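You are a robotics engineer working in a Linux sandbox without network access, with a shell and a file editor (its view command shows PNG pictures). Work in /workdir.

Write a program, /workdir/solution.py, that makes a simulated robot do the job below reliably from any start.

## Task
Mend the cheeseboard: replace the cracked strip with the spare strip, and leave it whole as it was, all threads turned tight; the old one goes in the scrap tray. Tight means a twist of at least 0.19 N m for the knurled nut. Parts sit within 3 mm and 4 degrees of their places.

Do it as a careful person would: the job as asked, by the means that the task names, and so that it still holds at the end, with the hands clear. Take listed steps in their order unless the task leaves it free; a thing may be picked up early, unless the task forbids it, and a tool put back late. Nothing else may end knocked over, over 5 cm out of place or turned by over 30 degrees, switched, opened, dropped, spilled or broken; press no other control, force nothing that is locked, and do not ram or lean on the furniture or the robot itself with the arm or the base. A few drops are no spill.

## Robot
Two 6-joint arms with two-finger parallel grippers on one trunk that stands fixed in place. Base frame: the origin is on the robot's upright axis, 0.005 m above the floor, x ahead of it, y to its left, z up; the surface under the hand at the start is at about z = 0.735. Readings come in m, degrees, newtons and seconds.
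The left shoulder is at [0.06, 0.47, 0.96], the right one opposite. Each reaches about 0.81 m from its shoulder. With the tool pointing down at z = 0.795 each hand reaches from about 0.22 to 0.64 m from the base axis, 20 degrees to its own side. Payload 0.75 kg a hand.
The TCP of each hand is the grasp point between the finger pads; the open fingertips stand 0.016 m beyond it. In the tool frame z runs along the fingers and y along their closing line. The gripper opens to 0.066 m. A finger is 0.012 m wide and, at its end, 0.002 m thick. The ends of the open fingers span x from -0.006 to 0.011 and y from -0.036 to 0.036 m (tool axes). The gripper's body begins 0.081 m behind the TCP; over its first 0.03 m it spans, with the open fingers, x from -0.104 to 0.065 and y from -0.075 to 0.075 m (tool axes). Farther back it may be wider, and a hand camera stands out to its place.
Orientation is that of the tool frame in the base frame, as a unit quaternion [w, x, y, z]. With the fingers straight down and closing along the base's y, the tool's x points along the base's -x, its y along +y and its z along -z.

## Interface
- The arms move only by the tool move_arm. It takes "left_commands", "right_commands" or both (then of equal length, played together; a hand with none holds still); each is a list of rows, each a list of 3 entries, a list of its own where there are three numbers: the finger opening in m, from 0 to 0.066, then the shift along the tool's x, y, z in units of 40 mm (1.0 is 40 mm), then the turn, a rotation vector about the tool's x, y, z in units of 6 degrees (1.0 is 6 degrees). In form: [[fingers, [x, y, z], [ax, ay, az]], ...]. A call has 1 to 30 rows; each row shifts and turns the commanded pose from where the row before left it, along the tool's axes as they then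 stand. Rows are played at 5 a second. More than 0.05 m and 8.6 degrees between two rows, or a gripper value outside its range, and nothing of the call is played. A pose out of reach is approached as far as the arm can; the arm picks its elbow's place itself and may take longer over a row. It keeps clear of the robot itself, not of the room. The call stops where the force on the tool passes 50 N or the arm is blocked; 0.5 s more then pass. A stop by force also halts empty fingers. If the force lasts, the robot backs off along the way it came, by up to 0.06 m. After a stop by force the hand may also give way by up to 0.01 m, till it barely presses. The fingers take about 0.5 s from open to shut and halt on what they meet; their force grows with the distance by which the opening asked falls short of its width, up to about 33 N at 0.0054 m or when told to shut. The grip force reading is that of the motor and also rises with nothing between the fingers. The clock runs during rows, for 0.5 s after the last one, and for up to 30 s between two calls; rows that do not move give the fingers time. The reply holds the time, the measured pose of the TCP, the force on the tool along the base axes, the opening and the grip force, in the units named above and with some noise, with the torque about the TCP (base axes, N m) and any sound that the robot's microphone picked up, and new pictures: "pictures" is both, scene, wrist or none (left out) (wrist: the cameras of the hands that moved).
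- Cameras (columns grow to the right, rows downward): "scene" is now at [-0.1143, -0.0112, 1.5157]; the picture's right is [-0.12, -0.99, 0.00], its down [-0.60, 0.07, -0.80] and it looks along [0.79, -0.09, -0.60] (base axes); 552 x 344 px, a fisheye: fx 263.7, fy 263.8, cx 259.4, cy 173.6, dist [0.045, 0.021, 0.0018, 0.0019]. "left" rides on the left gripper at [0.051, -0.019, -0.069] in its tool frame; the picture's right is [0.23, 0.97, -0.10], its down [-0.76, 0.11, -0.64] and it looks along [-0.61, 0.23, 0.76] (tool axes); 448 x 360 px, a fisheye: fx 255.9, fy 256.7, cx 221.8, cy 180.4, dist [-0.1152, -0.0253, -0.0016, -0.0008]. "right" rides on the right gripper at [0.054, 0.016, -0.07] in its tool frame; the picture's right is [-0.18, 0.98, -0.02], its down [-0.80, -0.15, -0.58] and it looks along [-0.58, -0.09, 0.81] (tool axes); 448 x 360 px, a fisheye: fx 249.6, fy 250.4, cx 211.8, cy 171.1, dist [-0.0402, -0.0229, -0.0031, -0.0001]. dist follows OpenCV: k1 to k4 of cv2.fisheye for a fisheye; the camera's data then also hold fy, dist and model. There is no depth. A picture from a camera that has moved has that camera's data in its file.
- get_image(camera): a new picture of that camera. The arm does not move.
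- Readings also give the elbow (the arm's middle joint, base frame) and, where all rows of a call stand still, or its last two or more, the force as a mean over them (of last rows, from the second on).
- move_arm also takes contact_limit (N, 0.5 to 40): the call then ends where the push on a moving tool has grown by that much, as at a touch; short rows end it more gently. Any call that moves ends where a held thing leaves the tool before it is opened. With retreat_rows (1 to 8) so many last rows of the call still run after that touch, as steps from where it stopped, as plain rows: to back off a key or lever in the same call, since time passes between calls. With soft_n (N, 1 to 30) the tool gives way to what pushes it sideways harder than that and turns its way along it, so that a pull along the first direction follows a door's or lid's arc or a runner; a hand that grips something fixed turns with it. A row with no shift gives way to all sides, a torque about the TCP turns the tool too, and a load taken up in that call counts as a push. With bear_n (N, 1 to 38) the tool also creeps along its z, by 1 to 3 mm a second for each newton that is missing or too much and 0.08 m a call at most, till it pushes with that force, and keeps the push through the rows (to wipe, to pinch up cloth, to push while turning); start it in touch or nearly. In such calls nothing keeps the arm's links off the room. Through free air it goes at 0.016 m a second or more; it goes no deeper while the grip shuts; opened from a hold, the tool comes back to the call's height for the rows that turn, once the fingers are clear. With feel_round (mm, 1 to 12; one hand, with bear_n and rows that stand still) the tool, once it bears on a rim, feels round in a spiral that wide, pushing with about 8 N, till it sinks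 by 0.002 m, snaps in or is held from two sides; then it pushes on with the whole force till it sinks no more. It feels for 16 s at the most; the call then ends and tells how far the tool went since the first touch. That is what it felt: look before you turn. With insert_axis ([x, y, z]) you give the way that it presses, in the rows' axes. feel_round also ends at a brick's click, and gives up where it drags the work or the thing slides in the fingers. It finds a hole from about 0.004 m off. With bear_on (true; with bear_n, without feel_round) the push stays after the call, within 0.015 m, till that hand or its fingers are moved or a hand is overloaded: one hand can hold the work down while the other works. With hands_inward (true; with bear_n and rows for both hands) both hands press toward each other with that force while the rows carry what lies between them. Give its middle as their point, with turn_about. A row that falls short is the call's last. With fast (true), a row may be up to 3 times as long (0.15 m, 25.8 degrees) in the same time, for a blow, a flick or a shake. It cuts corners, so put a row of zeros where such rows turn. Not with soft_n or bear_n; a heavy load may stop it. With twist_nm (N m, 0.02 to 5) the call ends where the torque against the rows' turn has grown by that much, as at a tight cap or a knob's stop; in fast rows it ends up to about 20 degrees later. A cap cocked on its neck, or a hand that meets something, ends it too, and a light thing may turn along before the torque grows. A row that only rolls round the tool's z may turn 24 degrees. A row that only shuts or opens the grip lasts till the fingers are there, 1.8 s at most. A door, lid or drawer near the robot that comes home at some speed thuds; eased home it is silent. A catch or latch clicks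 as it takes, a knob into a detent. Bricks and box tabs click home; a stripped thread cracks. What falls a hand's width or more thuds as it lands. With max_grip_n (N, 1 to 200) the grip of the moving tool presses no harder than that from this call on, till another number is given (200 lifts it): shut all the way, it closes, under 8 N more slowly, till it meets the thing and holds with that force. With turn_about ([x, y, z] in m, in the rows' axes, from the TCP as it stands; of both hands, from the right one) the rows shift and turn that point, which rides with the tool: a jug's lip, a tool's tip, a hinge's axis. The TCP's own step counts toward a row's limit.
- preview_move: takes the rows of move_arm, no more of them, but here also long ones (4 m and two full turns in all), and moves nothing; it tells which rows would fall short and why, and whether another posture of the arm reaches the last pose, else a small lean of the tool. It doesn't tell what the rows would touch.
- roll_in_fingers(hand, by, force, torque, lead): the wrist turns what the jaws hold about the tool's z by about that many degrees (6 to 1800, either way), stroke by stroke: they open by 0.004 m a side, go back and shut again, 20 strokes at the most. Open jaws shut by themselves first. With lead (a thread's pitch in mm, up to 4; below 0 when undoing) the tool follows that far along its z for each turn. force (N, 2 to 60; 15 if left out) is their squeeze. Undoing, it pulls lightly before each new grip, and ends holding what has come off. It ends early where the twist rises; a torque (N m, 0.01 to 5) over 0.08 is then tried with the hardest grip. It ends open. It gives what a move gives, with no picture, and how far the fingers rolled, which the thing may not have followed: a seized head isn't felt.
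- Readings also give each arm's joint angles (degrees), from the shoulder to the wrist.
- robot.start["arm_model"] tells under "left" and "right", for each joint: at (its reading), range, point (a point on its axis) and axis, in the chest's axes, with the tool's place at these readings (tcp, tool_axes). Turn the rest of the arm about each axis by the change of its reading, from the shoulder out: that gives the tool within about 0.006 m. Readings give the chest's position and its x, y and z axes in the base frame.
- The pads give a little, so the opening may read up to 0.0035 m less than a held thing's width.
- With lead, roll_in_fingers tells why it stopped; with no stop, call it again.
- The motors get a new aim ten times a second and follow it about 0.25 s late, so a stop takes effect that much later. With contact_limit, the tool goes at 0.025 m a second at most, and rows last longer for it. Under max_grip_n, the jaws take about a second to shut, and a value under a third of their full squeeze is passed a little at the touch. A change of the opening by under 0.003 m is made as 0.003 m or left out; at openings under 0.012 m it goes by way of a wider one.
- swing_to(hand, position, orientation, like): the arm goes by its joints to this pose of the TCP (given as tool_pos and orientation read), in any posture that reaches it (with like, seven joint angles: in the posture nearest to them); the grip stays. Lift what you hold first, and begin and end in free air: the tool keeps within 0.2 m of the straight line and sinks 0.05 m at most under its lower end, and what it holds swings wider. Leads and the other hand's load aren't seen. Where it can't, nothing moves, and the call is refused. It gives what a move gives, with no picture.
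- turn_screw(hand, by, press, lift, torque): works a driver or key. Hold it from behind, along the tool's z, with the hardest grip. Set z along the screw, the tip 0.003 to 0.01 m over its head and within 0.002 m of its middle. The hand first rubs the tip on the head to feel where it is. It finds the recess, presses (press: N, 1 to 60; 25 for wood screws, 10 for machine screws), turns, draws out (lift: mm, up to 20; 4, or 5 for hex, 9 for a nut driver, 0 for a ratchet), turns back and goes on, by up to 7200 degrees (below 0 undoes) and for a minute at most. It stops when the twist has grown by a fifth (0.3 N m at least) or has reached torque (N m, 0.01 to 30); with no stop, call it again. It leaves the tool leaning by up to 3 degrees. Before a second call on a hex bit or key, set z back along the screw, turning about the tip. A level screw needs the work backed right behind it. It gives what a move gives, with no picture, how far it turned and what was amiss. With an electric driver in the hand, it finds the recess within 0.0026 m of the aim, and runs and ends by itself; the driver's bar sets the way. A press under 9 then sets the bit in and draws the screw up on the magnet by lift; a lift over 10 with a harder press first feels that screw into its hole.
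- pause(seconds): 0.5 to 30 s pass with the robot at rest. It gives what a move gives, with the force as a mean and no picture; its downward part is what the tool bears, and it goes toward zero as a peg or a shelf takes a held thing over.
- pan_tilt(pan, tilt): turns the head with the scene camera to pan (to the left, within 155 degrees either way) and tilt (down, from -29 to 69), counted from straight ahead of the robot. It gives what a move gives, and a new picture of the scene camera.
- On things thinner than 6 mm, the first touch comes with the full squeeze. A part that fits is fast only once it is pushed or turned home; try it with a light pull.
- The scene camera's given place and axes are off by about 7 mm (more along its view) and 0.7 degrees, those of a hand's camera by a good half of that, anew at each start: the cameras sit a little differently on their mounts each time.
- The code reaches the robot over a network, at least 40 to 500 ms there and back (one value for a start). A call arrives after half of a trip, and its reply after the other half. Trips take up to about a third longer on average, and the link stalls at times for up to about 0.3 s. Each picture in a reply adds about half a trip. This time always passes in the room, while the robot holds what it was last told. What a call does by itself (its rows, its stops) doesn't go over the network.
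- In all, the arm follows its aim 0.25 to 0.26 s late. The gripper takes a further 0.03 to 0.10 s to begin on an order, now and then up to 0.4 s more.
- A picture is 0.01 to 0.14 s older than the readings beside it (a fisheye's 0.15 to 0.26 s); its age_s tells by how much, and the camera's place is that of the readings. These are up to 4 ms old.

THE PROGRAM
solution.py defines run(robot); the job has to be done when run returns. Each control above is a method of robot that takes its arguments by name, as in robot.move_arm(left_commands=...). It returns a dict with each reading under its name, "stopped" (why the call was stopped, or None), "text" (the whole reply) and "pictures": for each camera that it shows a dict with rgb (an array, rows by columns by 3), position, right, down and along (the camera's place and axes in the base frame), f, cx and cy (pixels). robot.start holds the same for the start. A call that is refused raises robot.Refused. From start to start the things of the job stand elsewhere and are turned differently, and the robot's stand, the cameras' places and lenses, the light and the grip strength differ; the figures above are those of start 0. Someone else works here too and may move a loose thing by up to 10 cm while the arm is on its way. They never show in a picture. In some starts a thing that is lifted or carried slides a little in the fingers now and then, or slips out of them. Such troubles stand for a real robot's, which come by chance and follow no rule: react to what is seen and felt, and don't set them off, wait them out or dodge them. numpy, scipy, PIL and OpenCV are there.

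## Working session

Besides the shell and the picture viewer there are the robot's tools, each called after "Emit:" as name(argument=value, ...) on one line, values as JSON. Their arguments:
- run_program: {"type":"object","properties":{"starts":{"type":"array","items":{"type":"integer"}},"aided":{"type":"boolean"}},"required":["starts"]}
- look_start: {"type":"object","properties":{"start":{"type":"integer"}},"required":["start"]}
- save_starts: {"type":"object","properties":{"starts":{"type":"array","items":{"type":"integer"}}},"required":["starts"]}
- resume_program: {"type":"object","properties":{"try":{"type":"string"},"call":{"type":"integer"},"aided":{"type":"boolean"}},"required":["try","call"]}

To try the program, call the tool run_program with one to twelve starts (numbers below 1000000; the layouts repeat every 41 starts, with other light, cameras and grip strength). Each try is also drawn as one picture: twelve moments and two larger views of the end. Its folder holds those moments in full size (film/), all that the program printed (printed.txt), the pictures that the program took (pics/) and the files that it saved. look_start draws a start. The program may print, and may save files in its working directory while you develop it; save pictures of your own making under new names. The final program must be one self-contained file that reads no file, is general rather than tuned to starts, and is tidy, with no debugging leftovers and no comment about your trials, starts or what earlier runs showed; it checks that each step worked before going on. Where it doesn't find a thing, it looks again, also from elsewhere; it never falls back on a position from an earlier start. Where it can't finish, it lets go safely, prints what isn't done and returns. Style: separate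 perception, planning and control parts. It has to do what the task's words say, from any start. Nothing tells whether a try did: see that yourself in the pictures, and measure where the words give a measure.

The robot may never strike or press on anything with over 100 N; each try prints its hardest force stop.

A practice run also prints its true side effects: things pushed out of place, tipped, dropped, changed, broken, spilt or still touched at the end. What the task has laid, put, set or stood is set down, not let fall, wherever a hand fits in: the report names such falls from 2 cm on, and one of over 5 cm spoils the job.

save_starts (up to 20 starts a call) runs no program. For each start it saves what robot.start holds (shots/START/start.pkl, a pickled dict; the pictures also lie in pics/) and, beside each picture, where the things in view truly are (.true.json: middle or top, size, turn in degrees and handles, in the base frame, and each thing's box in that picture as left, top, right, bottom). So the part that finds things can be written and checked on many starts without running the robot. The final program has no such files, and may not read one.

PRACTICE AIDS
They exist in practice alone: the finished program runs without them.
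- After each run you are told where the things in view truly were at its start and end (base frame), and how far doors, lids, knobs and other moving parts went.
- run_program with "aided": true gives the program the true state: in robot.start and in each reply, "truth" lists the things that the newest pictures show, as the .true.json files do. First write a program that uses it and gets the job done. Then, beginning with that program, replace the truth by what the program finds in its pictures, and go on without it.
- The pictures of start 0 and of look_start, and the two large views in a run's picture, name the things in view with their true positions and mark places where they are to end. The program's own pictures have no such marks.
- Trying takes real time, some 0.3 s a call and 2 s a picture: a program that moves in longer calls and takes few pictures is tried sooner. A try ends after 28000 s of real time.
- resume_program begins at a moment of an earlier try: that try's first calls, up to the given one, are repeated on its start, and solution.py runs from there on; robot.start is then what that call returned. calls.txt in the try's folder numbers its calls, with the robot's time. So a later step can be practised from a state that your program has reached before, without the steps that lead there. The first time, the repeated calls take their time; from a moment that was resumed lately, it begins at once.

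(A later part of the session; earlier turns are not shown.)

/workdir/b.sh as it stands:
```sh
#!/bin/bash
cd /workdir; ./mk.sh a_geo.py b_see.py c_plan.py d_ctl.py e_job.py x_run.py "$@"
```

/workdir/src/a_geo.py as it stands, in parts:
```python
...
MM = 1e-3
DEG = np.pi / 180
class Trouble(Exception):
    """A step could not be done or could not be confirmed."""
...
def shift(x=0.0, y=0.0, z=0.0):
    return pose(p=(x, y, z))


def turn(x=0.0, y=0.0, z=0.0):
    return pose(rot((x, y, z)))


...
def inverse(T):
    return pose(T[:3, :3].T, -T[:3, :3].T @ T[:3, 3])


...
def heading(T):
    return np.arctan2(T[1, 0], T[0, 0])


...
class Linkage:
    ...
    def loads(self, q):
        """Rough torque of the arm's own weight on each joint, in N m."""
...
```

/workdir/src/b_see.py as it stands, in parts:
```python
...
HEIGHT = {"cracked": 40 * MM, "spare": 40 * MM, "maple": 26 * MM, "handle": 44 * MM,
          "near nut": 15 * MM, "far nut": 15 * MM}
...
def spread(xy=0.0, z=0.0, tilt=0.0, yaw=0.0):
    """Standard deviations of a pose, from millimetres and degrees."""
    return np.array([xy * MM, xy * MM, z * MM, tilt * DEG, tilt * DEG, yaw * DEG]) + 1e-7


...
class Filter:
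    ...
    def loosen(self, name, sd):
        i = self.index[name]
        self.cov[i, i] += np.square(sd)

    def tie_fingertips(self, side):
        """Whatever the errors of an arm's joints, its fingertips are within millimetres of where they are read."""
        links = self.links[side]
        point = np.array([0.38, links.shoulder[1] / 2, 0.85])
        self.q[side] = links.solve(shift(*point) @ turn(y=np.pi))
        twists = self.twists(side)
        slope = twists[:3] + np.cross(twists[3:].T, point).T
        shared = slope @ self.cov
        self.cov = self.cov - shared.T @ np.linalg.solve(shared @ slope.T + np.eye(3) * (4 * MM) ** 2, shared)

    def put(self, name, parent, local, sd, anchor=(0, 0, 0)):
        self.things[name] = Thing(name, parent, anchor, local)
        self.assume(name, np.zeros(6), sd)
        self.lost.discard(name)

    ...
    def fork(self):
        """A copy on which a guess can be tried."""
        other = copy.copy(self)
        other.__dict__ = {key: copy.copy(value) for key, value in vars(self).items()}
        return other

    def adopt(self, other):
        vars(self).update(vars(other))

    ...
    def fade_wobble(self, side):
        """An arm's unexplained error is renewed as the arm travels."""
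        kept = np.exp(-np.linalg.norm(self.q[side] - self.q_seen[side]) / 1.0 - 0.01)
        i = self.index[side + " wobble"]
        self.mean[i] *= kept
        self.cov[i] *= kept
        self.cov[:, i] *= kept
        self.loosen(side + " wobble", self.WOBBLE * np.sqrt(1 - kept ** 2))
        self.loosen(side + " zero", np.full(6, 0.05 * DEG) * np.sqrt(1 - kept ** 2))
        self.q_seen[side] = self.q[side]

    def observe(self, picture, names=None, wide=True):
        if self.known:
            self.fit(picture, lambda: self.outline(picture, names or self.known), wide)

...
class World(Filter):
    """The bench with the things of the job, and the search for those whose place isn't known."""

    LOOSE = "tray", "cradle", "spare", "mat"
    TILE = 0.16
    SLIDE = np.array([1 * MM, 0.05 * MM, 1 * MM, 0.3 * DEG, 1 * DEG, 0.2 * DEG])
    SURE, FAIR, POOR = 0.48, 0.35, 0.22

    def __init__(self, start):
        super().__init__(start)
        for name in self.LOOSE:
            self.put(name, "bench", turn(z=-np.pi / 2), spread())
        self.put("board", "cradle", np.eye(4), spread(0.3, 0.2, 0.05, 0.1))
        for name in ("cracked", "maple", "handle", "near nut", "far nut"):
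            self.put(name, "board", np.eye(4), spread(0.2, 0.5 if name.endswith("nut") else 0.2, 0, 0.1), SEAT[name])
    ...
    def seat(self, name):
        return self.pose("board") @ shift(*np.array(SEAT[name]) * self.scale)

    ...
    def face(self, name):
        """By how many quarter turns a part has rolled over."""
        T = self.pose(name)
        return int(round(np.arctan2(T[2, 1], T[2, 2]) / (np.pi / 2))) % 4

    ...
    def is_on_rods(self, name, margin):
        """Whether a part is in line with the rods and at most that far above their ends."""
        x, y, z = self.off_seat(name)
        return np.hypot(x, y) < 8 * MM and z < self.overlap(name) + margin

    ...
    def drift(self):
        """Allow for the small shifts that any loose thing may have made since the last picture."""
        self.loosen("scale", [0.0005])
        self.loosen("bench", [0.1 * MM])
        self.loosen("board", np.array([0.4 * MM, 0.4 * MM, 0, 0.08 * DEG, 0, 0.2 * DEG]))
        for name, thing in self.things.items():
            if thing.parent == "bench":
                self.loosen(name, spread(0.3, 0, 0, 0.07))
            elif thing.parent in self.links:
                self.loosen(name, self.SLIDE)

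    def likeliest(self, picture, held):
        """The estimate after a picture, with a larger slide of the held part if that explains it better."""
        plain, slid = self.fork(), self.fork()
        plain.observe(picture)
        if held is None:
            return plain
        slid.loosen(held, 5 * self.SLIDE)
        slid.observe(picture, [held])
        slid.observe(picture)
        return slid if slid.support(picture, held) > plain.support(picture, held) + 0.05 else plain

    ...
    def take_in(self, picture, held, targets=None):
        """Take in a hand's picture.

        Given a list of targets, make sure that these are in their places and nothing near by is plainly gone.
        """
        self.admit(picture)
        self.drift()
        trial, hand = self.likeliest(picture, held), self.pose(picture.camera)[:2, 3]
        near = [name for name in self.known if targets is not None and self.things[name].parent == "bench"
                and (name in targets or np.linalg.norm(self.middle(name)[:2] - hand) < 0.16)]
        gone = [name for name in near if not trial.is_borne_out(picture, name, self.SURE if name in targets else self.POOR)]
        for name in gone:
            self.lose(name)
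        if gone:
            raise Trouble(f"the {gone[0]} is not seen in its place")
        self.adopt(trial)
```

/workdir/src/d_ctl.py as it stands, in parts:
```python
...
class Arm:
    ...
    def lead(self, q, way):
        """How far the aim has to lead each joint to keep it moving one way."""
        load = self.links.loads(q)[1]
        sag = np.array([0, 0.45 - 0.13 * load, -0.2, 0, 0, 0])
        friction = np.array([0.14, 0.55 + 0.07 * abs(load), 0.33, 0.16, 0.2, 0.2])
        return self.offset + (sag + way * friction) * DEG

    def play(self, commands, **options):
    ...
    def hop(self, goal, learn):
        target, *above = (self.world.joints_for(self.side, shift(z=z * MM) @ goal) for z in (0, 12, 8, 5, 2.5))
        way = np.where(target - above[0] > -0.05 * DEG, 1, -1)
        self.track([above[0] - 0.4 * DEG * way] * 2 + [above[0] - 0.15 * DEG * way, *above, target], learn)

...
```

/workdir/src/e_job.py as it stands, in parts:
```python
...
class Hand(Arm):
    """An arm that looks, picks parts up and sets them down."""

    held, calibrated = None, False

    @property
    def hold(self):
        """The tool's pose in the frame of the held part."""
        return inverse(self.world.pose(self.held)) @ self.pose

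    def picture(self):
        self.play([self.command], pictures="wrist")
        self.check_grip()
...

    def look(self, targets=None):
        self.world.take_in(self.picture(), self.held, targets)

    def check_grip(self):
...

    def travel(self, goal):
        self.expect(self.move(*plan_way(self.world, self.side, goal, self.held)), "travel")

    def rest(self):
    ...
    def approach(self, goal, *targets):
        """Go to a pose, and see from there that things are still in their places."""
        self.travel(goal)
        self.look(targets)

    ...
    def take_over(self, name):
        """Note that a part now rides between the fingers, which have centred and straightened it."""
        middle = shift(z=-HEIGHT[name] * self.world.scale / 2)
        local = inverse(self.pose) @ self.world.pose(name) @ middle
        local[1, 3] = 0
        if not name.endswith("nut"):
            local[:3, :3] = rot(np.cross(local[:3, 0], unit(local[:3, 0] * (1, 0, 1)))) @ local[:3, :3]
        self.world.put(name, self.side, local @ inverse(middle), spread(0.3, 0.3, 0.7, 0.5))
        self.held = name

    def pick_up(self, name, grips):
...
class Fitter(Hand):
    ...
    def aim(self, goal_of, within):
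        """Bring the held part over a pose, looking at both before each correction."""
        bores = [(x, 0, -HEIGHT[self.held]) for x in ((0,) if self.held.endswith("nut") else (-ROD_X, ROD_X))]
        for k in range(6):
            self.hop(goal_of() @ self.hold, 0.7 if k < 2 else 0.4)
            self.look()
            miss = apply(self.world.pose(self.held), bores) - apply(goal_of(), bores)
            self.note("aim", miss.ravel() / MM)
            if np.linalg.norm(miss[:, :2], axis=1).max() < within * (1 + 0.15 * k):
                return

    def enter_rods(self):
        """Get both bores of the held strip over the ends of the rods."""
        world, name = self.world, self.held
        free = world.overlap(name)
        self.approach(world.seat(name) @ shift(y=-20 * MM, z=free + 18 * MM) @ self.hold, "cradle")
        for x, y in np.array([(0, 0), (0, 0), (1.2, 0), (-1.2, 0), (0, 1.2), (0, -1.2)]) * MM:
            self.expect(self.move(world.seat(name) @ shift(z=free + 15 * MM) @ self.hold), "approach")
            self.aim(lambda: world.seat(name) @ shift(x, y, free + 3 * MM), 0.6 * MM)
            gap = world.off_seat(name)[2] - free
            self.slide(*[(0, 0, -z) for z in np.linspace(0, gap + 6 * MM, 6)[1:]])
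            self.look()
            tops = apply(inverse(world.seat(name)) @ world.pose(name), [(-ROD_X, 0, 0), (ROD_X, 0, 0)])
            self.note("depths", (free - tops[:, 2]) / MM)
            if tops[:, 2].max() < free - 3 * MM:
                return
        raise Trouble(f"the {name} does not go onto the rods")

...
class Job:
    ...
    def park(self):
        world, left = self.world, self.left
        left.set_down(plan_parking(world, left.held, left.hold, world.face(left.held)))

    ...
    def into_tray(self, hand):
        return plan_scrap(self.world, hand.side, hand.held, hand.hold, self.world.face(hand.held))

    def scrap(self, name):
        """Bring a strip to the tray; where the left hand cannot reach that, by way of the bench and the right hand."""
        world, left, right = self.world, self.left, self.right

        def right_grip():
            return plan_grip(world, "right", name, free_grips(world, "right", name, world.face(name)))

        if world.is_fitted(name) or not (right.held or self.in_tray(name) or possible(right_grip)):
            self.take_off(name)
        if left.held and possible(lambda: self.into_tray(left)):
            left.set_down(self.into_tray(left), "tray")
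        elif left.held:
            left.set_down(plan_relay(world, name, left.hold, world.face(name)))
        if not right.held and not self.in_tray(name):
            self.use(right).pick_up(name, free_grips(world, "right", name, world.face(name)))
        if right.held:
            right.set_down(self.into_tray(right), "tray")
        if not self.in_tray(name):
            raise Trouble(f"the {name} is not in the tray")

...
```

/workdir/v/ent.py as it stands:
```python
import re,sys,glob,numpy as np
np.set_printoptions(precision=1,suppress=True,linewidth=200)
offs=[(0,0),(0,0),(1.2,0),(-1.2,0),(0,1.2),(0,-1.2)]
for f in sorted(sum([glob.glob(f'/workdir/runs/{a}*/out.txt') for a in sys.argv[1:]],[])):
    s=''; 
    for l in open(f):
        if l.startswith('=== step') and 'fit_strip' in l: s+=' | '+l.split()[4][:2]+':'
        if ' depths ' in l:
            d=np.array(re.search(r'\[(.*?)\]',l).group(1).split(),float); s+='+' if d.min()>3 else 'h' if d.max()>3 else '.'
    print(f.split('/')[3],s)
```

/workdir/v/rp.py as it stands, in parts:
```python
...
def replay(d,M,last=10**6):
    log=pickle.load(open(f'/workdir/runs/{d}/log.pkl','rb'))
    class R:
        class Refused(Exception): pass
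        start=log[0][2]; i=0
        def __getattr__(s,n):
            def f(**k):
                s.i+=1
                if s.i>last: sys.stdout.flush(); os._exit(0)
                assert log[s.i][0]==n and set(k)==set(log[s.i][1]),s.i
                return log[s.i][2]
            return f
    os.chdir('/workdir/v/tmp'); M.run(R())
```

```bash
cd /workdir; python3 - <<'E'
import sys; sys.path.insert(0,'/workdir/v'); from ed import sub
sub('d_ctl.py','''        load = self.links.loads(q)[1]
        sag = np.array([0, 0.45 - 0.13 * load, -0.2, 0, 0, 0])
        friction = np.array([0.14, 0.55 + 0.07 * abs(load), 0.33, 0.16, 0.2, 0.2])
        return self.offset + (sag + way * friction) * DEG
''','''        loads = self.links.loads(q)
        sag = np.array([0, 0.09, 0.3, 0, 0.05, 0]) + np.array([0, 0.151, 0, 0.6, 0.54, 0]) * loads
        friction = np.array([0.17, 0.47 + 0.073 * abs(loads[1]), 0.4, 0.17, 0.25, 0.17])
        return self.offset + (way * friction - sag) * DEG
''')
sub('e_job.py','''    held, calibrated = None, False
''','''    held, face, calibrated = None, 0, False
''')
sub('e_job.py','''    def travel(self, goal):
''','''    def travel(self, goal):
        self.adrift = True
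''')
sub('e_job.py','''        self.world.put(name, self.side, local @ inverse(middle), spread(0.3, 0.3, 0.7, 0.5))
        self.held = name
''','''        self.held, self.face = name, self.world.face(name)
        self.world.put(name, self.side, local @ inverse(middle), spread(0.3, 0.3, 0.7, 0.5))
''')
sub('e_job.py','left.hold, world.face(left.held)))','left.hold, left.face))')
sub('e_job.py','hand.hold, self.world.face(hand.held))','hand.hold, hand.face)')
sub('e_job.py','left.hold, world.face(name)))','left.hold, left.face))')
sub('e_job.py','''        self.approach(world.seat(name) @ shift(y=-20 * MM, z=free + 18 * MM) @ self.hold, "cradle")
        for x, y in np.array([(0, 0), (0, 0), (1.2, 0), (-1.2, 0), (0, 1.2), (0, -1.2)]) * MM:
''','''        for x, y in np.array([(0, 0), (0, 0), (0, 2), (0, -2), (2, 0), (-2, 0)]) * MM:
            self.approach(world.seat(name) @ shift(30 * MM, -40 * MM, free + 18 * MM) @ self.hold, "cradle")
''')
sub('e_job.py','''        """Get both bores of the held strip over the ends of the rods."""''','''        """Get both bores of the held strip over the rods, after a look from aside, where it doesn't hide them."""''')
sub('e_job.py','''            self.hop(goal_of() @ self.hold, 0.7 if k < 2 else 0.4)
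            self.look()
''','''            self.hop(goal_of() @ self.hold, 0.7 if k < 2 else 0.4)
            self.look(jogged=False)
''')
sub('e_job.py','''    def look(self, targets=None):
        self.world.take_in(self.picture(), self.held, targets)
''','''    def look(self, targets=None, jogged=True):
        if jogged:
            self.world.jog_board()
        self.world.take_in(self.picture(), self.held, targets)
''')
sub('b_see.py','''        self.loosen("board", np.array([0.4 * MM, 0.4 * MM, 0, 0.08 * DEG, 0, 0.2 * DEG]))
''','')
sub('b_see.py','''    def likeliest(self, picture, held):
        """The estimate after a picture, with a larger slide of the held part if that explains it better."""
        plain, slid = self.fork(), self.fork()
        plain.observe(picture)
        if held is None:
            return plain
''','''    def jog_board(self):
        """Allow for the board's play in the cradle."""
        self.fade("board", 0.87, self.PLAY)

    def likeliest(self, picture, held):
        """The estimate after a picture, with a larger slide of the held part if that explains it better."""
        plain = self.fork()
        if held and self.is_on_rods(held, 0):
            plain.loosen("board", self.LEAN)
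        slid = plain.fork()
        plain.observe(picture)
        if held is None:
            return plain
''')
sub('b_see.py','''            raise Trouble(f"the {gone[0]} is not seen in its place")
        self.adopt(trial)''','''            raise Trouble(f"the {gone[0]} is not seen in its place")
        self.adopt(trial)
        self.fade("board", 1.0 * (self.LEAN == 0), 0)''')
sub('b_see.py','''    SURE, FAIR''','''    PLAY, LEAN = spread(0.8, 0.2, 0.02, 0.35), np.array([0, 0, 0, 0.5 * DEG, 0, 0])
    SURE, FAIR''')
sub('b_see.py','''        i = self.index[side + " wobble"]
        self.mean[i] *= kept
        self.cov[i] *= kept
        self.cov[:, i] *= kept
        self.loosen(side + " wobble", self.WOBBLE * np.sqrt(1 - kept ** 2))
''','''        self.fade(side + " wobble", kept, self.WOBBLE)
''')
sub('b_see.py','''    def tie_fingertips(self, side):''','''    def fade(self, name, kept, sd):
        """Keep a share of what is known of a block of the state, and draw the rest anew."""
        share = np.ones(len(self.mean))
        share[self.index[name]] = kept
        self.mean, self.cov = self.mean * share, self.cov * np.outer(share, share)
        self.loosen(name, sd * np.sqrt(1 - kept ** 2))

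    def tie_fingertips(self, side):''')
E
grep -n "0.3 \* DEG, 1 \* DEG" src/b_see.py; grep -n "PRINT\|STOP\|TEXT\|down\|turned\|pull\|=== step" runs/025_start41/out.txt | cut -c1-170 | tail -62; grep -n "PRINT\|STOP\|TEXT\| down" runs/025_start78/out.txt | cut -c1-150 | head -24
```

```text
604:    SLIDE = np.array([1 * MM, 0.05 * MM, 1 * MM, 0.3 * DEG, 1 * DEG, 0.2 * DEG])
206:470 down [-0.02 -1.1  79.24] | F [-8.2, 5.7, -3.9] [-0.09, -0.2, 0.06] w 20.10
207:   STOP 472 stopped in row 4 (left hand): the force on the tool changed by as much as was asked; the commanded pose now lies on the row's line, as far along as the to
208:   TEXT 472 ["stopped in row 4 (left hand): the force on the tool changed by as much as was asked; the commanded pose now lies on the row's line, as far along as the 
211:473 down [-1.95 -1.68 74.74] | F [-9.9, 7.2, -4.5] [-0.08, -0.19, 0.08] w 20.10
212:   TEXT 474 ['left hand out of reach, approached as far as the arm can: row 1 (row 1: the arm is stretched; short by 0.026 m and 1.0 degrees)']
215:475 down [-1.81 -1.33 79.65] | F [-6.1, 4.9, -3.2] [-0.12, -0.15, 0.06] w 20.10
216:   STOP 477 stopped in row 3 (left hand): the force on the tool changed by as much as was asked; the commanded pose now lies on the row's line, as far along as the to
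217:   TEXT 477 ["stopped in row 3 (left hand): the force on the tool changed by as much as was asked; the commanded pose now lies on the row's line, as far along as the 
220:478 down [-3.76 -5.2  65.83] | F [-9.7, 6.3, -5.5] [-0.1, -0.19, 0.07] w 20.10
221:   STOP 479 stopped in row 1 (left hand): the force on the tool changed by as much as was asked; the commanded pose now lies on the row's line, as far along as the to
222:   TEXT 479 ["stopped in row 1 (left hand): the force on the tool changed by as much as was asked; the commanded pose now lies on the row's line, as far along as the 
225:480 down [-6.04 -7.26 64.8 ] | F [-8.5, 6.0, -4.5] [-0.18, -0.1, 0.03] w 20.10
226:PRINT Trying again, as the handle jams on the rods.
250:   STOP 515 stopped in row 1 (left hand): the force on the tool changed by as much as was asked; the commanded pose now lies on the row's line, as far along as the to
251:   TEXT 515 ["stopped in row 1 (left hand): the force on the tool changed by as much as was asked; the commanded pose now lies on the row's line, as far along as the 
254:516 down [-0.51 -0.2  36.53] | F [-2.5, 1.9, -2.7] [-0.02, -0.15, 0.08] w 20.10
255:   STOP 517 stopped in row 4 (left hand): the force on the tool changed by as much as was asked; the commanded pose now lies on the row's line, as far along as the to
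256:   TEXT 517 ["stopped in row 4 (left hand): the force on the tool changed by as much as was asked; the commanded pose now lies on the row's line, as far along as the 
259:518 down [-0.44 -0.56 30.97] | F [-1.0, 0.7, -1.4] [-0.02, -0.16, 0.07] w 20.10
262:520 down [-0.79  0.16 12.07] | F [6.2, -4.0, 1.4] [0.07, 0.11, -0.1] w 20.10
265:522 down [-0.55 -0.06  9.14] | F [7.3, -5.3, 1.0] [0.11, 0.05, -0.05] w 20.10
267:=== step 9 fit_nut near nut call 529 t 1140.50
289:553 turned 5.38 | F [11.4, -8.4, 3.0] [0.1, 0.22, 0.02] w 22.90
290:555 pull 0 rise 5.38 seen 5.70 hand 4.98 | F [-5.6, 1.1, -12.5] [0.03, -0.17, 0.04] w 22.90
298:   STOP 611 stopped in row 17 (left hand): the torque grew by the amount asked; the commanded pose is now the measured one
299:   TEXT 611 ['stopped in row 17 (left hand): the torque grew by the amount asked; the commanded pose is now the measured one']
304:PRINT The near nut is tight, at 0.38 N m.
305:=== step 10 fit_nut far nut call 633 t 1398.50
333:661 turned 14.23 | F [-12.8, 8.8, -2.5] [-0.04, -0.19, 0.11] w 22.30
334:665 pull 2 rise 14.23 seen 19.29 hand 5.03 | F [-4.6, 3.9, -3.3] [-0.18, -0.11, 0.06] w 22.30
355:681 turned 14.47 | F [-11.5, 8.2, -2.3] [-0.08, -0.14, 0.12] w 22.30
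356:683 pull 0 rise 14.47 seen 19.06 hand 5.02 | F [2.5, -0.5, -1.5] [0.04, 0.15, -0.11] w 22.30
377:699 turned 17.09 | F [-13.5, 8.9, -3.6] [-0.04, -0.15, 0.08] w 22.30
378:701 pull 0 rise 17.09 seen 25.90 hand 8.14 | F [-7.4, 4.8, -4.9] [-0.14, -0.11, 0.08] w 22.30
399:717 turned 20.43 | F [-12.8, 10.1, -3.1] [-0.08, -0.13, 0.09] w 22.30
400:719 pull 0 rise 20.43 seen 31.35 hand 11.27 | F [-5.8, 3.7, -3.4] [-0.15, -0.1, 0.04] w 22.30
401:PRINT Trying again, as the far nut does not catch the thread.
433:758 turned 16.56 | F [-13.9, 7.7, -2.1] [-0.1, -0.11, 0.15] w 22.30
434:760 pull 0 rise 16.56 seen 39.99 hand 23.57 | F [1.5, -1.3, -4.2] [-0.12, -0.07, 0.11] w 22.30
455:776 turned 17.82 | F [-13.5, 8.1, -1.7] [-0.1, -0.12, 0.1] w 22.30
456:780 pull 2 rise 17.82 seen 23.83 hand 5.59 | F [-12.1, 7.7, -3.3] [-0.16, -0.1, 0.11] w 22.30
477:796 turned 21.11 | F [-13.4, 7.8, -3.5] [0.0, -0.17, 0.14] w 22.30
478:801 pull 3 rise 21.11 seen 28.28 hand 6.92 | F [-13.1, 8.1, -3.5] [-0.19, -0.09, 0.11] w 22.30
499:817 turned 16.65 | F [-11.6, 7.9, -3.0] [0.01, -0.17, 0.14] w 22.30
500:819 pull 0 rise 16.65 seen 41.71 hand 24.88 | F [-1.9, 1.5, -5.4] [-0.11, -0.12, 0.13] w 22.30
501:PRINT Trying again, as the far nut does not catch the thread.
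511:   TEXT 841 ['left hand out of reach, approached as far as the arm can: row 22 (row 22: the arm is stretched; short by 0.009 m and 2.0 degrees)']
517:   TEXT 846 ['left hand out of reach, approached as far as the arm can: row 3 (row 3: the arm is stretched; short by 0.022 m and 2.0 degrees)']
535:858 turned 9.74 | F [-8.8, 2.8, 6.4] [-0.23, -0.07, 0.22] w 22.30
536:860 pull 0 rise 9.74 seen 18.77 hand 6.36 | F [-5.2, 2.8, -3.2] [-0.11, -0.11, 0.13] w 22.30
557:876 turned 9.34 | F [-12.5, 3.3, 6.5] [-0.14, -0.11, 0.16] w 22.30
558:878 pull 0 rise 9.34 seen 15.26 hand 5.93 | F [0.2, -1.5, -3.2] [-0.03, -0.12, 0.1] w 22.30
579:894 turned 13.74 | F [-18.4, 13.1, 10.3] [-0.05, -0.03, 0.06] w 22.60
580:901 pull 5 rise 13.74 seen 20.91 hand 9.00 | F [1.8, -1.4, 1.6] [-0.04, 0.07, -0.05] w 22.30
581:PRINT Trying again, as the left arm cannot follow a path.
599:931 turned 5.73 | F [-13.2, 8.1, 2.1] [-0.03, -0.13, 0.08] w 22.60
600:938 pull 5 rise 5.73 seen 5.72 hand 3.96 | F [-14.8, 10.0, -8.7] [-0.2, -0.11, 0.05] w 22.30
622:   STOP 1048 stopped in row 4 (left hand): the torque grew by the amount asked; the commanded pose is now the measured one
623:   TEXT 1048 ['stopped in row 4 (left hand): the torque grew by the amount asked; the commanded pose is now the measured one']
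628:PRINT The far nut is tight, at 0.40 N m.
629:=== step 11 inspect cracked call 1067 t 2325.50
632:PRINT end 1076
100:273 down [-0.01  0.19  8.97] | F [1.1, -2.2, 2.2] [0.13, 0.09, 0.0] w 20.30
134:   STOP 310 stopped in row 2 (left hand): the force on the tool changed by as much as was asked; the commanded pose now lies on the row's line, as
135:   TEXT 310 ["stopped in row 2 (left hand): the force on the tool changed by as much as was asked; the commanded pose now lies on the row's line, 
138:311 down [ 0.57  0.27 67.91] | F [-0.3, 0.1, -0.7] [-0.08, 0.03, -0.01] w 20.00
139:   STOP 313 stopped in row 8 (left hand): the force on the tool changed by as much as was asked; the commanded pose now lies on the row's line, as
140:   TEXT 313 ["stopped in row 8 (left hand): the force on the tool changed by as much as was asked; the commanded pose now lies on the row's line, 
143:314 down [-0.82 -1.77 80.17] | F [-8.5, 7.3, -3.1] [-0.09, -0.19, 0.02] w 20.00
144:   STOP 315 stopped in row 5 (left hand): the force on the tool changed by as much as was asked; the commanded pose now lies on the row's line, as
145:   TEXT 315 ["stopped in row 5 (left hand): the force on the tool changed by as much as was asked; the commanded pose now lies on the row's line, 
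148:316 down [ 1.92  0.02 72.29] | F [1.5, -1.5, 0.2] [-0.01, -0.15, 0.09] w 20.00
149:   STOP 317 stopped in row 2 (left hand): the force on the tool changed by as much as was asked; the commanded pose now lies on the row's line, as
150:   TEXT 317 ["stopped in row 2 (left hand): the force on the tool changed by as much as was asked; the commanded pose now lies on the row's line, 
153:318 down [ 2.52 -0.2  69.34] | F [2.5, -0.8, -0.3] [-0.02, 0.0, 0.03] w 20.00
154:   STOP 320 stopped in row 4 (left hand): the force on the tool changed by as much as was asked; the commanded pose now lies on the row's line, as
155:   TEXT 320 ["stopped in row 4 (left hand): the force on the tool changed by as much as was asked; the commanded pose now lies on the row's line, 
158:321 down [ 5.18  3.47 98.03] | F [-4.8, 4.3, -2.6] [-0.14, -0.09, 0.07] w 20.00
159:   STOP 323 stopped in row 1 (left hand): the force on the tool changed by as much as was asked; the commanded pose now lies on the row's line, as
160:   TEXT 323 ['left hand out of reach, approached as far as the arm can: row 1 (row 1: the arm is stretched; short by 0.01 m and 1.0 degrees)', "st
163:324 down [ 15.61   5.51 107.94] | F [-5.3, 5.3, -2.3] [-0.18, -0.08, 0.02] w 20.00
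164:   TEXT 325 ['left hand out of reach, approached as far as the arm can: row 1 (row 1: the arm is stretched; short by 0.04 m and 2.0 degrees)']
165:   STOP 326 stopped in row 3 (left hand): the force on the tool changed by as much as was asked; the commanded pose now lies on the row's line, as
166:   TEXT 326 ["stopped in row 3 (left hand): the force on the tool changed by as much as was asked; the commanded pose now lies on the row's line, 
169:327 down [ 13.26   9.01 100.64] | F [-4.6, 4.9, -1.4] [-0.1, -0.05, 0.0] w 20.00
170:   TEXT 328 ['left hand out of reach, approached as far as the arm can: row 1 (row 1: the arm is stretched; short by 0.008 m and 2.0 degrees)']
```

```bash
cd /workdir; python3 - <<'E'
import sys; sys.path.insert(0,'/workdir/v'); from ed import sub
sub('b_see.py','1 * MM, 0.3 * DEG, 1 * DEG','1 * MM, 0.15 * DEG, 1 * DEG')
sub('e_job.py','''        middle = shift(z=-HEIGHT[name] * self.world.scale / 2)
''','''        self.held, self.face = name, self.world.face(name)
        middle = shift(z=-HEIGHT[name] * self.world.scale / 2)
''')
sub('e_job.py','''@ local[:3, :3]
        self.held, self.face = name, self.world.face(name)
''','''@ local[:3, :3]
        elif not self.face:
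            local = local @ turn(z=heading(inverse(local)))
''')
E
./b.sh; cat mockall.sh; time bash mockall.sh 2>&1 | tail -45 | cut -c1-150
```

```text
export OMP_NUM_THREADS=1; python3 mock.py $(seq 0 19) > v/m1.txt 2>&1 & python3 mock.py $(seq 20 39) > v/m2.txt 2>&1; wait; cat v/m1.txt v/m2.txt > v/m.txt; grep -c ' ok ' v/m.txt; grep -v ' ok ' v/m.txt
40
real	5m18.224s
user	10m17.943s
sys	0m0.312s
```

Emit:
run_program(starts=[45,74,61,65,9,41,76,78], aided=true)

```text
start 45: the program ran to its end; ended at 1490 s after 668 calls; force stops 0; side effects: none; picture: runs/027_start45/film.png
truly, at the start (base frame, m): rod strip middle [0.416, 0.019, 0.848], turned -90.0 degrees; padauk board strip middle [0.416, 0.019, 0.788], turned -90.0 degrees; maple board strip middle [0.416, 0.019, 0.809], turned -90.0 degrees; spare strip middle [0.479, 0.314, 0.766], turned -90.0 degrees; maple board strip middle [0.416, 0.019, 0.877], turned -90.0 degrees; handle strip middle [0.416, 0.019, 0.913], turned -90.0 degrees; knurled nut middle [0.416, 0.096, 0.944], turned -90.0 degrees; knurled nut middle [0.416, -0.059, 0.944], turned -90.0 degrees; cracked strip middle [0.416, 0.019, 0.843], turned -90.0 degrees; scrap tray top [0.379, -0.298, 0.74], turned -91.0 degrees; board cradle middle [0.416, 0.019, 0.753], turned -90.0 degrees; scrap tray middle [0.379, -0.298, 0.756], turned -91.0 degrees; repair parts board middle [0.386, 0.314, 0.743], turned -90.0 degrees
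truly, at the end (base frame, m): rod strip middle [0.416, 0.018, 0.848], turned -90.0 degrees; padauk board strip middle [0.415, 0.019, 0.788], turned -90.0 degrees; maple board strip middle [0.416, 0.019, 0.809], turned -90.0 degrees; spare strip middle [0.416, 0.018, 0.843], turned -90.0 degrees; maple board strip middle [0.416, 0.018, 0.877], turned -90.0 degrees; handle strip middle [0.416, 0.019, 0.913], turned -90.0 degrees; knurled nut middle [0.416, 0.096, 0.944], turned 14.0 degrees; knurled nut middle [0.416, -0.059, 0.944], turned 25.0 degrees; cracked strip middle [0.378, -0.296, 0.76], turned -91.0 degrees; scrap tray top [0.379, -0.298, 0.74], turned -91.0 degrees; scrap tray middle [0.379, -0.298, 0.756], turned -91.0 degrees; repair parts board middle [0.386, 0.314, 0.743], turned -90.0 degrees
The near nut is tight, at 0.44 N m.
The far nut is tight, at 0.32 N m.
end 668

start 74: the program ran to its end; ended at 1597 s after 606 calls; force stops 0; side effects: none; picture: runs/027_start74/film.png
truly, at the start (base frame, m): rod strip middle [0.479, 0.146, 0.845], turned -86.0 degrees; padauk board strip middle [0.479, 0.146, 0.784], turned -86.0 degrees; maple board strip middle [0.479, 0.146, 0.805], turned -86.0 degrees; spare strip middle [0.524, 0.445, 0.761], turned -86.0 degrees; maple board strip middle [0.479, 0.146, 0.874], turned -86.0 degrees; handle strip middle [0.479, 0.146, 0.911], turned -86.0 degrees; knurled nut middle [0.474, 0.225, 0.942], turned -86.0 degrees; knurled nut middle [0.484, 0.068, 0.942], turned -86.0 degrees; cracked strip middle [0.479, 0.146, 0.84], turned -86.0 degrees; scrap tray top [0.359, -0.12, 0.735], turned -82.0 degrees; scrap tray middle [0.359, -0.12, 0.752], turned -82.0 degrees; board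 cradle middle [0.479, 0.146, 0.749], turned -86.0 degrees; repair parts board middle [0.491, 0.455, 0.739], turned -99.0 degrees
truly, at the end (base frame, m): rod strip middle [0.479, 0.146, 0.845], turned -86.0 degrees; padauk board strip middle [0.479, 0.147, 0.784], turned -86.0 degrees; maple board strip middle [0.479, 0.147, 0.805], turned -86.0 degrees; spare strip middle [0.478, 0.146, 0.84], turned -86.0 degrees; maple board strip middle [0.479, 0.146, 0.874], turned -86.0 degrees; handle strip middle [0.479, 0.146, 0.911], turned -86.0 degrees; knurled nut middle [0.474, 0.225, 0.942], turned -66.0 degrees; knurled nut middle [0.484, 0.068, 0.942], turned 102.0 degrees; cracked strip middle [0.358, -0.118, 0.756], turned -82.0 degrees; scrap tray top [0.359, -0.119, 0.735], turned -82.0 degrees; scrap tray middle [0.359, -0.119, 0.752], turned -82.0 degrees; board cradle middle [0.479, 0.146, 0.749], turned -86.0 degrees
The near nut is tight, at 0.39 N m.
The far nut is tight, at 0.49 N m.
end 606

start 61: the program ran to its end; ended at 1490 s after 725 calls; force stops 0; side effects: none; picture: runs/027_start61/film.png
truly, at the start (base frame, m): rod strip middle [0.442, 0.036, 0.841], turned -88.0 degrees; padauk board strip middle [0.442, 0.036, 0.785], turned -88.0 degrees; maple board strip middle [0.442, 0.036, 0.804], turned -88.0 degrees; spare strip middle [0.487, 0.333, 0.764], turned -88.0 degrees; maple board strip middle [0.442, 0.036, 0.868], turned -88.0 degrees; handle strip middle [0.442, 0.036, 0.902], turned -88.0 degrees; knurled nut middle [0.439, 0.108, 0.93], turned -88.0 degrees; knurled nut middle [0.445, -0.037, 0.93], turned -88.0 degrees; cracked strip middle [0.442, 0.036, 0.836], turned -88.0 degrees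; scrap tray top [0.451, -0.255, 0.74], turned -82.0 degrees; board cradle middle [0.442, 0.036, 0.752], turned -88.0 degrees; scrap tray middle [0.451, -0.255, 0.755], turned -82.0 degrees; repair parts board middle [0.4, 0.329, 0.743], turned -88.0 degrees
truly, at the end (base frame, m): rod strip middle [0.456, 0.039, 0.841], turned -70.0 degrees; padauk board strip middle [0.456, 0.039, 0.785], turned -70.0 degrees; maple board strip middle [0.456, 0.039, 0.804], turned -70.0 degrees; spare strip middle [0.456, 0.039, 0.836], turned -70.0 degrees; maple board strip middle [0.456, 0.039, 0.868], turned -70.0 degrees; handle strip middle [0.456, 0.039, 0.902], turned -70.0 degrees; knurled nut middle [0.432, 0.107, 0.93], turned 92.0 degrees; knurled nut middle [0.481, -0.029, 0.93], turned 122.0 degrees; cracked strip middle [0.452, -0.253, 0.759], turned -83.0 degrees; scrap tray top [0.451, -0.255, 0.74], turned -82.0 degrees; repair parts board middle [0.399, 0.329, 0.743], turned -88.0 degrees; scrap tray middle [0.451, -0.255, 0.755], turned -82.0 degrees
Trying again, as the left hand was stopped in its turn.
Trying again, as the cradle is not seen in its place.
The near nut is tight, at 0.42 N m.
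The far nut is tight, at 0.47 N m.
end 725

start 65: the program ran to its end; ended at 1609 s after 755 calls; force stops 0; side effects: none; picture: runs/027_start65/film.png
truly, at the start (base frame, m): rod strip middle [0.456, 0.058, 0.846], turned -86.0 degrees; padauk board strip middle [0.456, 0.058, 0.786], turned -86.0 degrees; maple board strip middle [0.456, 0.058, 0.807], turned -86.0 degrees; spare strip middle [0.5, 0.357, 0.763], turned -86.0 degrees; maple board strip middle [0.456, 0.058, 0.875], turned -86.0 degrees; handle strip middle [0.456, 0.058, 0.912], turned -86.0 degrees; knurled nut middle [0.451, 0.136, 0.942], turned -86.0 degrees; knurled nut middle [0.461, -0.019, 0.942], turned -86.0 degrees; cracked strip middle [0.456, 0.058, 0.841], turned -86.0 degrees; scrap tray top [0.503, -0.262, 0.737], turned -85.0 degrees; board cradle middle [0.456, 0.058, 0.75], turned -86.0 degrees; repair parts board middle [0.406, 0.351, 0.74], turned -86.0 degrees
truly, at the end (base frame, m): rod strip middle [0.456, 0.058, 0.846], turned -86.0 degrees; padauk board strip middle [0.456, 0.058, 0.786], turned -86.0 degrees; maple board strip middle [0.456, 0.058, 0.807], turned -86.0 degrees; spare strip middle [0.455, 0.058, 0.841], turned -86.0 degrees; maple board strip middle [0.456, 0.058, 0.875], turned -86.0 degrees; handle strip middle [0.455, 0.058, 0.912], turned -86.0 degrees; knurled nut middle [0.451, 0.136, 0.942], turned 7.0 degrees; knurled nut middle [0.46, -0.02, 0.942], turned 144.0 degrees; cracked strip middle [0.502, -0.259, 0.758], turned -86.0 degrees; scrap tray top [0.503, -0.262, 0.737], turned -85.0 degrees; repair parts board middle [0.407, 0.351, 0.74], turned -86.0 degrees; scrap tray middle [0.503, -0.262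, 0.754], turned -85.0 degrees
Trying again, as the handle slipped out.
The near nut is tight, at 0.38 N m.
The far nut is tight, at 0.53 N m.
end 755

start 9: the program ran to its end; ended at 1538 s after 629 calls; force stops 0; side effects: none; picture: runs/027_start9/film.png
truly, at the start (base frame, m): rod strip middle [0.372, 0.09, 0.854], turned -88.0 degrees; padauk board strip middle [0.372, 0.09, 0.795], turned -88.0 degrees; maple board strip middle [0.372, 0.09, 0.815], turned -88.0 degrees; spare strip middle [0.425, 0.386, 0.772], turned -88.0 degrees; maple board strip middle [0.372, 0.09, 0.882], turned -88.0 degrees; handle strip middle [0.372, 0.09, 0.918], turned -88.0 degrees; knurled nut middle [0.37, 0.166, 0.948], turned -88.0 degrees; knurled nut middle [0.375, 0.013, 0.948], turned -88.0 degrees; cracked strip middle [0.372, 0.09, 0.849], turned -88.0 degrees; scrap tray top [0.35, -0.23, 0.747], turned -90.0 degrees; board cradle middle [0.372, 0.09, 0.76], turned -88.0 degrees; repair parts board middle [0.299, 0.395, 0.751], turned -82.0 degrees; scrap tray middle [0.35, -0.23, 0.763], turned -90.0 degrees; leaflet middle [0.582, 0.011, 0.876], turned -81.0 degrees
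truly, at the end (base frame, m): rod strip middle [0.372, 0.09, 0.854], turned -88.0 degrees; padauk board strip middle [0.373, 0.09, 0.795], turned -88.0 degrees; maple board strip middle [0.373, 0.09, 0.815], turned -88.0 degrees; spare strip middle [0.373, 0.089, 0.849], turned -88.0 degrees; maple board strip middle [0.372, 0.09, 0.882], turned -88.0 degrees; handle strip middle [0.372, 0.09, 0.918], turned -88.0 degrees; knurled nut middle [0.37, 0.166, 0.948], turned 167.0 degrees; knurled nut middle [0.374, 0.014, 0.948], turned -63.0 degrees; cracked strip middle [0.348, -0.229, 0.767], turned -89.0 degrees; scrap tray top [0.35, -0.23, 0.747], turned -90.0 degrees; scrap tray middle [0.35, -0.23, 0.763], turned -90.0 degrees; repair parts board middle [0.299, 0.395, 0.751], turned -82.0 degrees; board cradle middle [0.372, 0.089, 0.76], turned -88.0 degrees
Trying again, as the far nut slipped out.
Trying again, as the cracked slipped out.
Trying again, as the left hand was stopped in its turn.
The near nut is tight, at 0.36 N m.
The far nut is tight, at 0.39 N m.
end 629

start 41: the program ran to its end; ended at 1854 s after 921 calls; force stops 0; side effects: none; picture: runs/027_start41/film.png
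truly, at the start (base frame, m): rod strip middle [0.503, 0.077, 0.838], turned -89.0 degrees; padauk board strip middle [0.503, 0.077, 0.783], turned -89.0 degrees; maple board strip middle [0.503, 0.077, 0.802], turned -89.0 degrees; spare strip middle [0.554, 0.373, 0.763], turned -89.0 degrees; maple board strip middle [0.503, 0.077, 0.864], turned -89.0 degrees; handle strip middle [0.503, 0.077, 0.897], turned -89.0 degrees; knurled nut middle [0.502, 0.148, 0.925], turned -89.0 degrees; knurled nut middle [0.504, 0.006, 0.925], turned -89.0 degrees; cracked strip middle [0.503, 0.077, 0.833], turned -89.0 degrees; scrap tray top [0.37, -0.196, 0.739], turned -96.0 degrees; scrap tray middle [0.37, -0.196, 0.754], turned -96.0 degrees; board cradle middle [0.503, 0.077, 0.751], turned -89.0 degrees; repair parts board middle [0.469, 0.372, 0.742], turned -89.0 degrees
truly, at the end (base frame, m): rod strip middle [0.503, 0.077, 0.838], turned -89.0 degrees; padauk board strip middle [0.503, 0.077, 0.783], turned -89.0 degrees; maple board strip middle [0.503, 0.077, 0.802], turned -89.0 degrees; spare strip middle [0.503, 0.077, 0.833], turned -89.0 degrees; maple board strip middle [0.503, 0.077, 0.864], turned -89.0 degrees; handle strip middle [0.503, 0.077, 0.897], turned -89.0 degrees; knurled nut middle [0.503, 0.147, 0.925], turned 28.0 degrees; knurled nut middle [0.504, 0.006, 0.925], turned 55.0 degrees; cracked strip middle [0.369, -0.193, 0.758], turned -96.0 degrees; scrap tray top [0.371, -0.195, 0.739], turned -96.0 degrees; scrap tray middle [0.371, -0.195, 0.754], turned -96.0 degrees; repair parts board middle [0.469, 0.372, 0.742], turned -89.0 degrees
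Trying again, as the maple jams on the rods.
Trying again, as the near nut is not seen in its place.
The near nut is tight, at 0.39 N m.
The far nut is tight, at 0.27 N m.
end 921

start 76: the program ran to its end; ended at 1355 s after 561 calls; force stops 0; side effects: none; picture: runs/027_start76/film.png
truly, at the start (base frame, m): rod strip middle [0.344, 0.127, 0.851], turned -88.0 degrees; padauk board strip middle [0.344, 0.127, 0.789], turned -88.0 degrees; maple board strip middle [0.344, 0.127, 0.81], turned -88.0 degrees; spare strip middle [0.4, 0.424, 0.765], turned -88.0 degrees; maple board strip middle [0.344, 0.127, 0.88], turned -88.0 degrees; handle strip middle [0.344, 0.127, 0.918], turned -88.0 degrees; knurled nut middle [0.341, 0.207, 0.949], turned -88.0 degrees; knurled nut middle [0.346, 0.047, 0.949], turned -88.0 degrees; cracked strip middle [0.344, 0.127, 0.845], turned -88.0 degrees; scrap tray top [0.392, -0.185, 0.738], turned -69.0 degrees; board cradle middle [0.344, 0.127, 0.752], turned -88.0 degrees; leaflet middle [0.602, 0.22, 0.867], turned -96.0 degrees; repair parts board middle [0.304, 0.421, 0.742], turned -88.0 degrees; scrap tray middle [0.392, -0.185, 0.755], turned -69.0 degrees
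truly, at the end (base frame, m): rod strip middle [0.343, 0.127, 0.851], turned -88.0 degrees; padauk board strip middle [0.344, 0.127, 0.789], turned -88.0 degrees; maple board strip middle [0.344, 0.127, 0.81], turned -88.0 degrees; spare strip middle [0.344, 0.128, 0.845], turned -88.0 degrees; maple board strip middle [0.344, 0.127, 0.88], turned -88.0 degrees; handle strip middle [0.344, 0.127, 0.918], turned -88.0 degrees; knurled nut middle [0.34, 0.207, 0.949], turned 8.0 degrees; knurled nut middle [0.347, 0.047, 0.949], turned -70.0 degrees; cracked strip middle [0.392, -0.183, 0.76], turned -69.0 degrees; scrap tray top [0.392, -0.185, 0.738], turned -69.0 degrees; repair parts board middle [0.304, 0.421, 0.742], turned -88.0 degrees; scrap tray middle [0.392, -0.185, 0.755], turned -69.0 degrees; board cradle middle [0.343, 0.127, 0.752], turned -88.0 degrees; leaflet middle [0.602, 0.22, 0.867], turned -96.0 degrees
The near nut is tight, at 0.44 N m.
The far nut is tight, at 0.45 N m.
end 561

start 78: the program ran to its end; ended at 1424 s after 669 calls; force stops 0; side effects: none; picture: runs/027_start78/film.png
truly, at the start (base frame, m): rod strip middle [0.44, 0.058, 0.85], turned -85.0 degrees; padauk board strip middle [0.44, 0.058, 0.795], turned -85.0 degrees; maple board strip middle [0.44, 0.058, 0.814], turned -85.0 degrees; spare strip middle [0.466, 0.357, 0.774], turned -85.0 degrees; maple board strip middle [0.44, 0.058, 0.876], turned -85.0 degrees; handle strip middle [0.44, 0.058, 0.908], turned -85.0 degrees; knurled nut middle [0.433, 0.128, 0.936], turned -85.0 degrees; knurled nut middle [0.446, -0.012, 0.936], turned -85.0 degrees; cracked strip middle [0.44, 0.058, 0.845], turned -85.0 degrees; scrap tray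 top [0.375, -0.268, 0.751], turned -94.0 degrees; scrap tray middle [0.375, -0.268, 0.766], turned -94.0 degrees; board cradle middle [0.44, 0.058, 0.763], turned -85.0 degrees; repair parts board middle [0.419, 0.363, 0.754], turned -99.0 degrees
truly, at the end (base frame, m): rod strip middle [0.44, 0.058, 0.85], turned -85.0 degrees; padauk board strip middle [0.44, 0.058, 0.795], turned -85.0 degrees; maple board strip middle [0.44, 0.058, 0.814], turned -85.0 degrees; spare strip middle [0.44, 0.058, 0.845], turned -85.0 degrees; maple board strip middle [0.44, 0.058, 0.876], turned -85.0 degrees; handle strip middle [0.44, 0.058, 0.908], turned -85.0 degrees; knurled nut middle [0.433, 0.128, 0.936], turned 0.0 degrees; knurled nut middle [0.446, -0.012, 0.936], turned 76.0 degrees; cracked strip middle [0.378, -0.266, 0.77], turned -95.0 degrees; scrap tray top [0.375, -0.268, 0.751], turned -94.0 degrees; scrap tray middle [0.375, -0.268, 0.766], turned -94.0 degrees; repair parts board middle [0.419, 0.363, 0.754], turned -99.0 degrees
Trying again, as the near nut is not seen in its place.
The near nut is tight, at 0.36 N m.
The far nut is tight, at 0.29 N m.
end 669
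```

```bash
cd /workdir; python3 v/ent.py 027; grep -n "PRINT\|STOP\|turned\|pull\|tight\|seated\|=== step" runs/027_start61/out.txt | cut -c1-190 | tail -24; echo;  grep -h "PRINT\|STOP\|turned\|pull\|tight\|seated\|=== step" runs/027_start9/out.txt | cut -c1-190 | tail -18; grep -h " tight" runs/027*/out.txt | grep -v PRINT | cut -c1-150
```

```text
027_start41  | sp:.+ | ma:.+.....+ | ha:+
027_start45  | sp:+ | ma:+ | ha:+
027_start61  | sp:..+ | ma:+ | ha:+
027_start65  | sp:+ | ma:+ | ha:+
027_start74  | sp:+ | ma:+ | ha:+
027_start76  | sp:+ | ma:+ | ha:+
027_start78  | sp:.+ | ma:+ | ha:+
027_start9  | sp:+ | ma:.+ | ha:+
85:=== step 6 fit_strip spare call 309 t 669.70
128:=== step 7 fit_strip maple call 360 t 757.00
149:=== step 8 fit_strip handle call 389 t 807.00
170:=== step 9 fit_nut near nut call 419 t 855.00
186:441 turned 6.41 | F [8.6, -6.7, -1.6] [-0.05, -0.05, 0.05] w 23.20
187:443 pull 0 rise 6.41 seen 7.26 hand 7.90 | F [-3.1, 1.3, -8.4] [-0.01, -0.28, -0.01] w 23.20
194:   STOP 490 stopped in row 7 (left hand): the torque grew by the amount asked; the commanded pose is now the measured one
198:   STOP 507 stopped in row 3 (left hand): the held thing left the tool; the commanded pose is now the measured one
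200:PRINT Trying again, as the left hand was stopped in its turn.
201:attempt:1849 fit_nut:1819 screw_down:1669 draw_tight:1657 expect:1385
204:PRINT Trying again, as the cradle is not seen in its place.
209:   STOP 528 stopped in row 2 (left hand): the torque grew by the amount asked; the commanded pose is now the measured one
212:541 tight 0.03 [0.29 0.33 0.37 0.42] | F [-4.1, 4.0, 1.8] [-0.04, -0.28, 0.45] w 23.20
214:543 seated 0.80 | F [2.8, -2.5, 2.8] [0.1, 0.03, 0.0] w 40.10
215:PRINT The near nut is tight, at 0.42 N m.
216:=== step 10 fit_nut far nut call 544 t 1120.40
238:570 turned 6.14 | F [-12.8, 9.3, -0.8] [0.02, -0.2, 0.18] w 23.60
239:576 pull 4 rise 6.14 seen 6.47 hand 3.70 | F [-14.0, 11.0, -6.7] [-0.22, -0.2, 0.07] w 23.60
262:   STOP 689 stopped in row 5 (left hand): the torque grew by the amount asked; the commanded pose is now the measured one
265:708 tight 0.14 [0.12 0.13 0.14 0.02 0.21 0.3  0.33 0.47] | F [-9.2, 8.6, 0.4] [-0.09, -0.12, 0.55] w 23.20
267:710 seated 0.46 | F [-8.5, 7.6, -1.0] [-0.04, -0.02, 0.05] w 40.10
268:PRINT The far nut is tight, at 0.47 N m.
269:=== step 11 inspect cracked call 711 t 1465.90
272:PRINT end 725

412 pull 0 rise 6.72 seen 7.24 hand 6.23 | F [-1.8, 1.3, -11.6] [-0.13, -0.22, 0.02] w 25.10
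   STOP 450 stopped in row 17 (left hand): the torque grew by the amount asked; the commanded pose is now the measured one
   STOP 469 stopped in row 3 (left hand): the held thing left the tool; the commanded pose is now the measured one
PRINT Trying again, as the left hand was stopped in its turn.
attempt:1849 fit_nut:1819 screw_down:1669 draw_tight:1657 expect:1385
   STOP 482 stopped in row 3 (left hand): the torque grew by the amount asked; the commanded pose is now the measured one
501 tight 0.05 [0.06 0.09 0.22 0.24 0.28 0.36 0.34 0.27] | F [5.1, -6.6, -2.0] [-0.1, 0.05, 0.3] w 25.10
503 seated -0.05 | F [4.3, -2.9, -2.2] [-0.08, -0.02, 0.07] w 39.90
PRINT The near nut is tight, at 0.36 N m.
=== step 10 fit_nut far nut call 504 t 1209.90
529 turned 6.36 | F [-10.1, 12.3, -2.9] [0.04, -0.01, 0.07] w 24.80
533 pull 2 rise 6.36 seen 7.61 hand 4.58 | F [-9.7, 15.1, -12.5] [-0.38, -0.19, 0.03] w 25.10
   STOP 593 stopped in row 18 (left hand): the torque grew by the amount asked; the commanded pose is now the measured one
612 tight 0.05 [0.21 0.27 0.31 0.25 0.13 0.03 0.25 0.39] | F [-8.5, 10.8, 0.4] [-0.14, -0.08, 0.46] w 24.40
614 seated 0.61 | F [2.2, -3.3, 1.0] [0.06, -0.01, 0.01] w 39.60
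PRINT The far nut is tight, at 0.39 N m.
=== step 11 inspect cracked call 615 t 1507.90
PRINT end 629
740 tight 0.04 [0.14 0.2  0.23 0.25 0.33 0.37 0.39] | F [10.6, -7.8, 0.7] [-0.07, 0.12, 0.41] w 22.60
904 tight 0.10 [0.19 0.26 0.25 0.16 0.26 0.27 0.17 0.15] | F [-8.5, 6.3, -0.1] [-0.01, -0.17, 0.2] w 22.60
514 tight 0.03 [0.26 0.19 0.12 0.15 0.27 0.36 0.44] | F [6.7, -6.4, -0.1] [0.11, 0.0, 0.45] w 25.00
651 tight 0.14 [0.13 0.26 0.32 0.26 0.17 0.09 0.09 0.28] | F [-9.3, 11.3, 0.3] [-0.03, -0.13, 0.34] w 24.70
541 tight 0.03 [0.29 0.33 0.37 0.42] | F [-4.1, 4.0, 1.8] [-0.04, -0.28, 0.45] w 23.20
708 tight 0.14 [0.12 0.13 0.14 0.02 0.21 0.3  0.33 0.47] | F [-9.2, 8.6, 0.4] [-0.09, -0.12, 0.55] w 23.20
561 tight 0.04 [0.17 0.31 0.3  0.38] | F [-8.4, 7.9, -0.2] [-0.02, -0.17, 0.42] w 25.00
738 tight 0.07 [0.17 0.24 0.28 0.29 0.53] | F [-8.0, 6.1, 0.7] [-0.1, -0.24, 0.58] w 25.30
461 tight -0.01 [0.24 0.3  0.38 0.39] | F [-3.7, 0.4, -11.6] [-0.01, -0.48, 0.39] w 25.80
589 tight 0.05 [0.27 0.3  0.33 0.49] | F [-0.6, -1.1, 0.5] [0.21, -0.33, 0.54] w 25.80
444 tight 0.04 [0.22 0.29 0.37 0.37 0.35 0.19 0.23 0.44] | F [4.7, -5.7, 0.5] [0.01, 0.11, 0.47] w 25.80
544 tight -0.01 [0.29 0.35 0.4  0.45] | F [-0.3, -2.3, 6.9] [-0.22, -0.11, 0.45] w 25.80
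487 tight 0.02 [0.22 0.28 0.34 0.36 0.35 0.27 0.22 0.07] | F [0.4, -0.4, 1.2] [-0.14, -0.19, 0.08] w 22.40
625 tight 0.10 [0.08 0.08 0.09 0.02 0.15 0.22 0.19 0.12] | F [-8.6, 7.5, -0.2] [-0.06, -0.1, 0.2] w 22.70
652 tight 0.12 [0.11 0.08 0.08 0.08 0.07 0.29 0.2  0.18] | F [-9.7, 9.0, 0.0] [-0.15, -0.13, 0.27] w 23.00
501 tight 0.05 [0.06 0.09 0.22 0.24 0.28 0.36 0.34 0.27] | F [5.1, -6.6, -2.0] [-0.1, 0.05, 0.3] w 25.10
612 tight 0.05 [0.21 0.27 0.31 0.25 0.13 0.03 0.25 0.39] | F [-8.5, 10.8, 0.4] [-0.14, -0.08, 0.46] w 24.40
```

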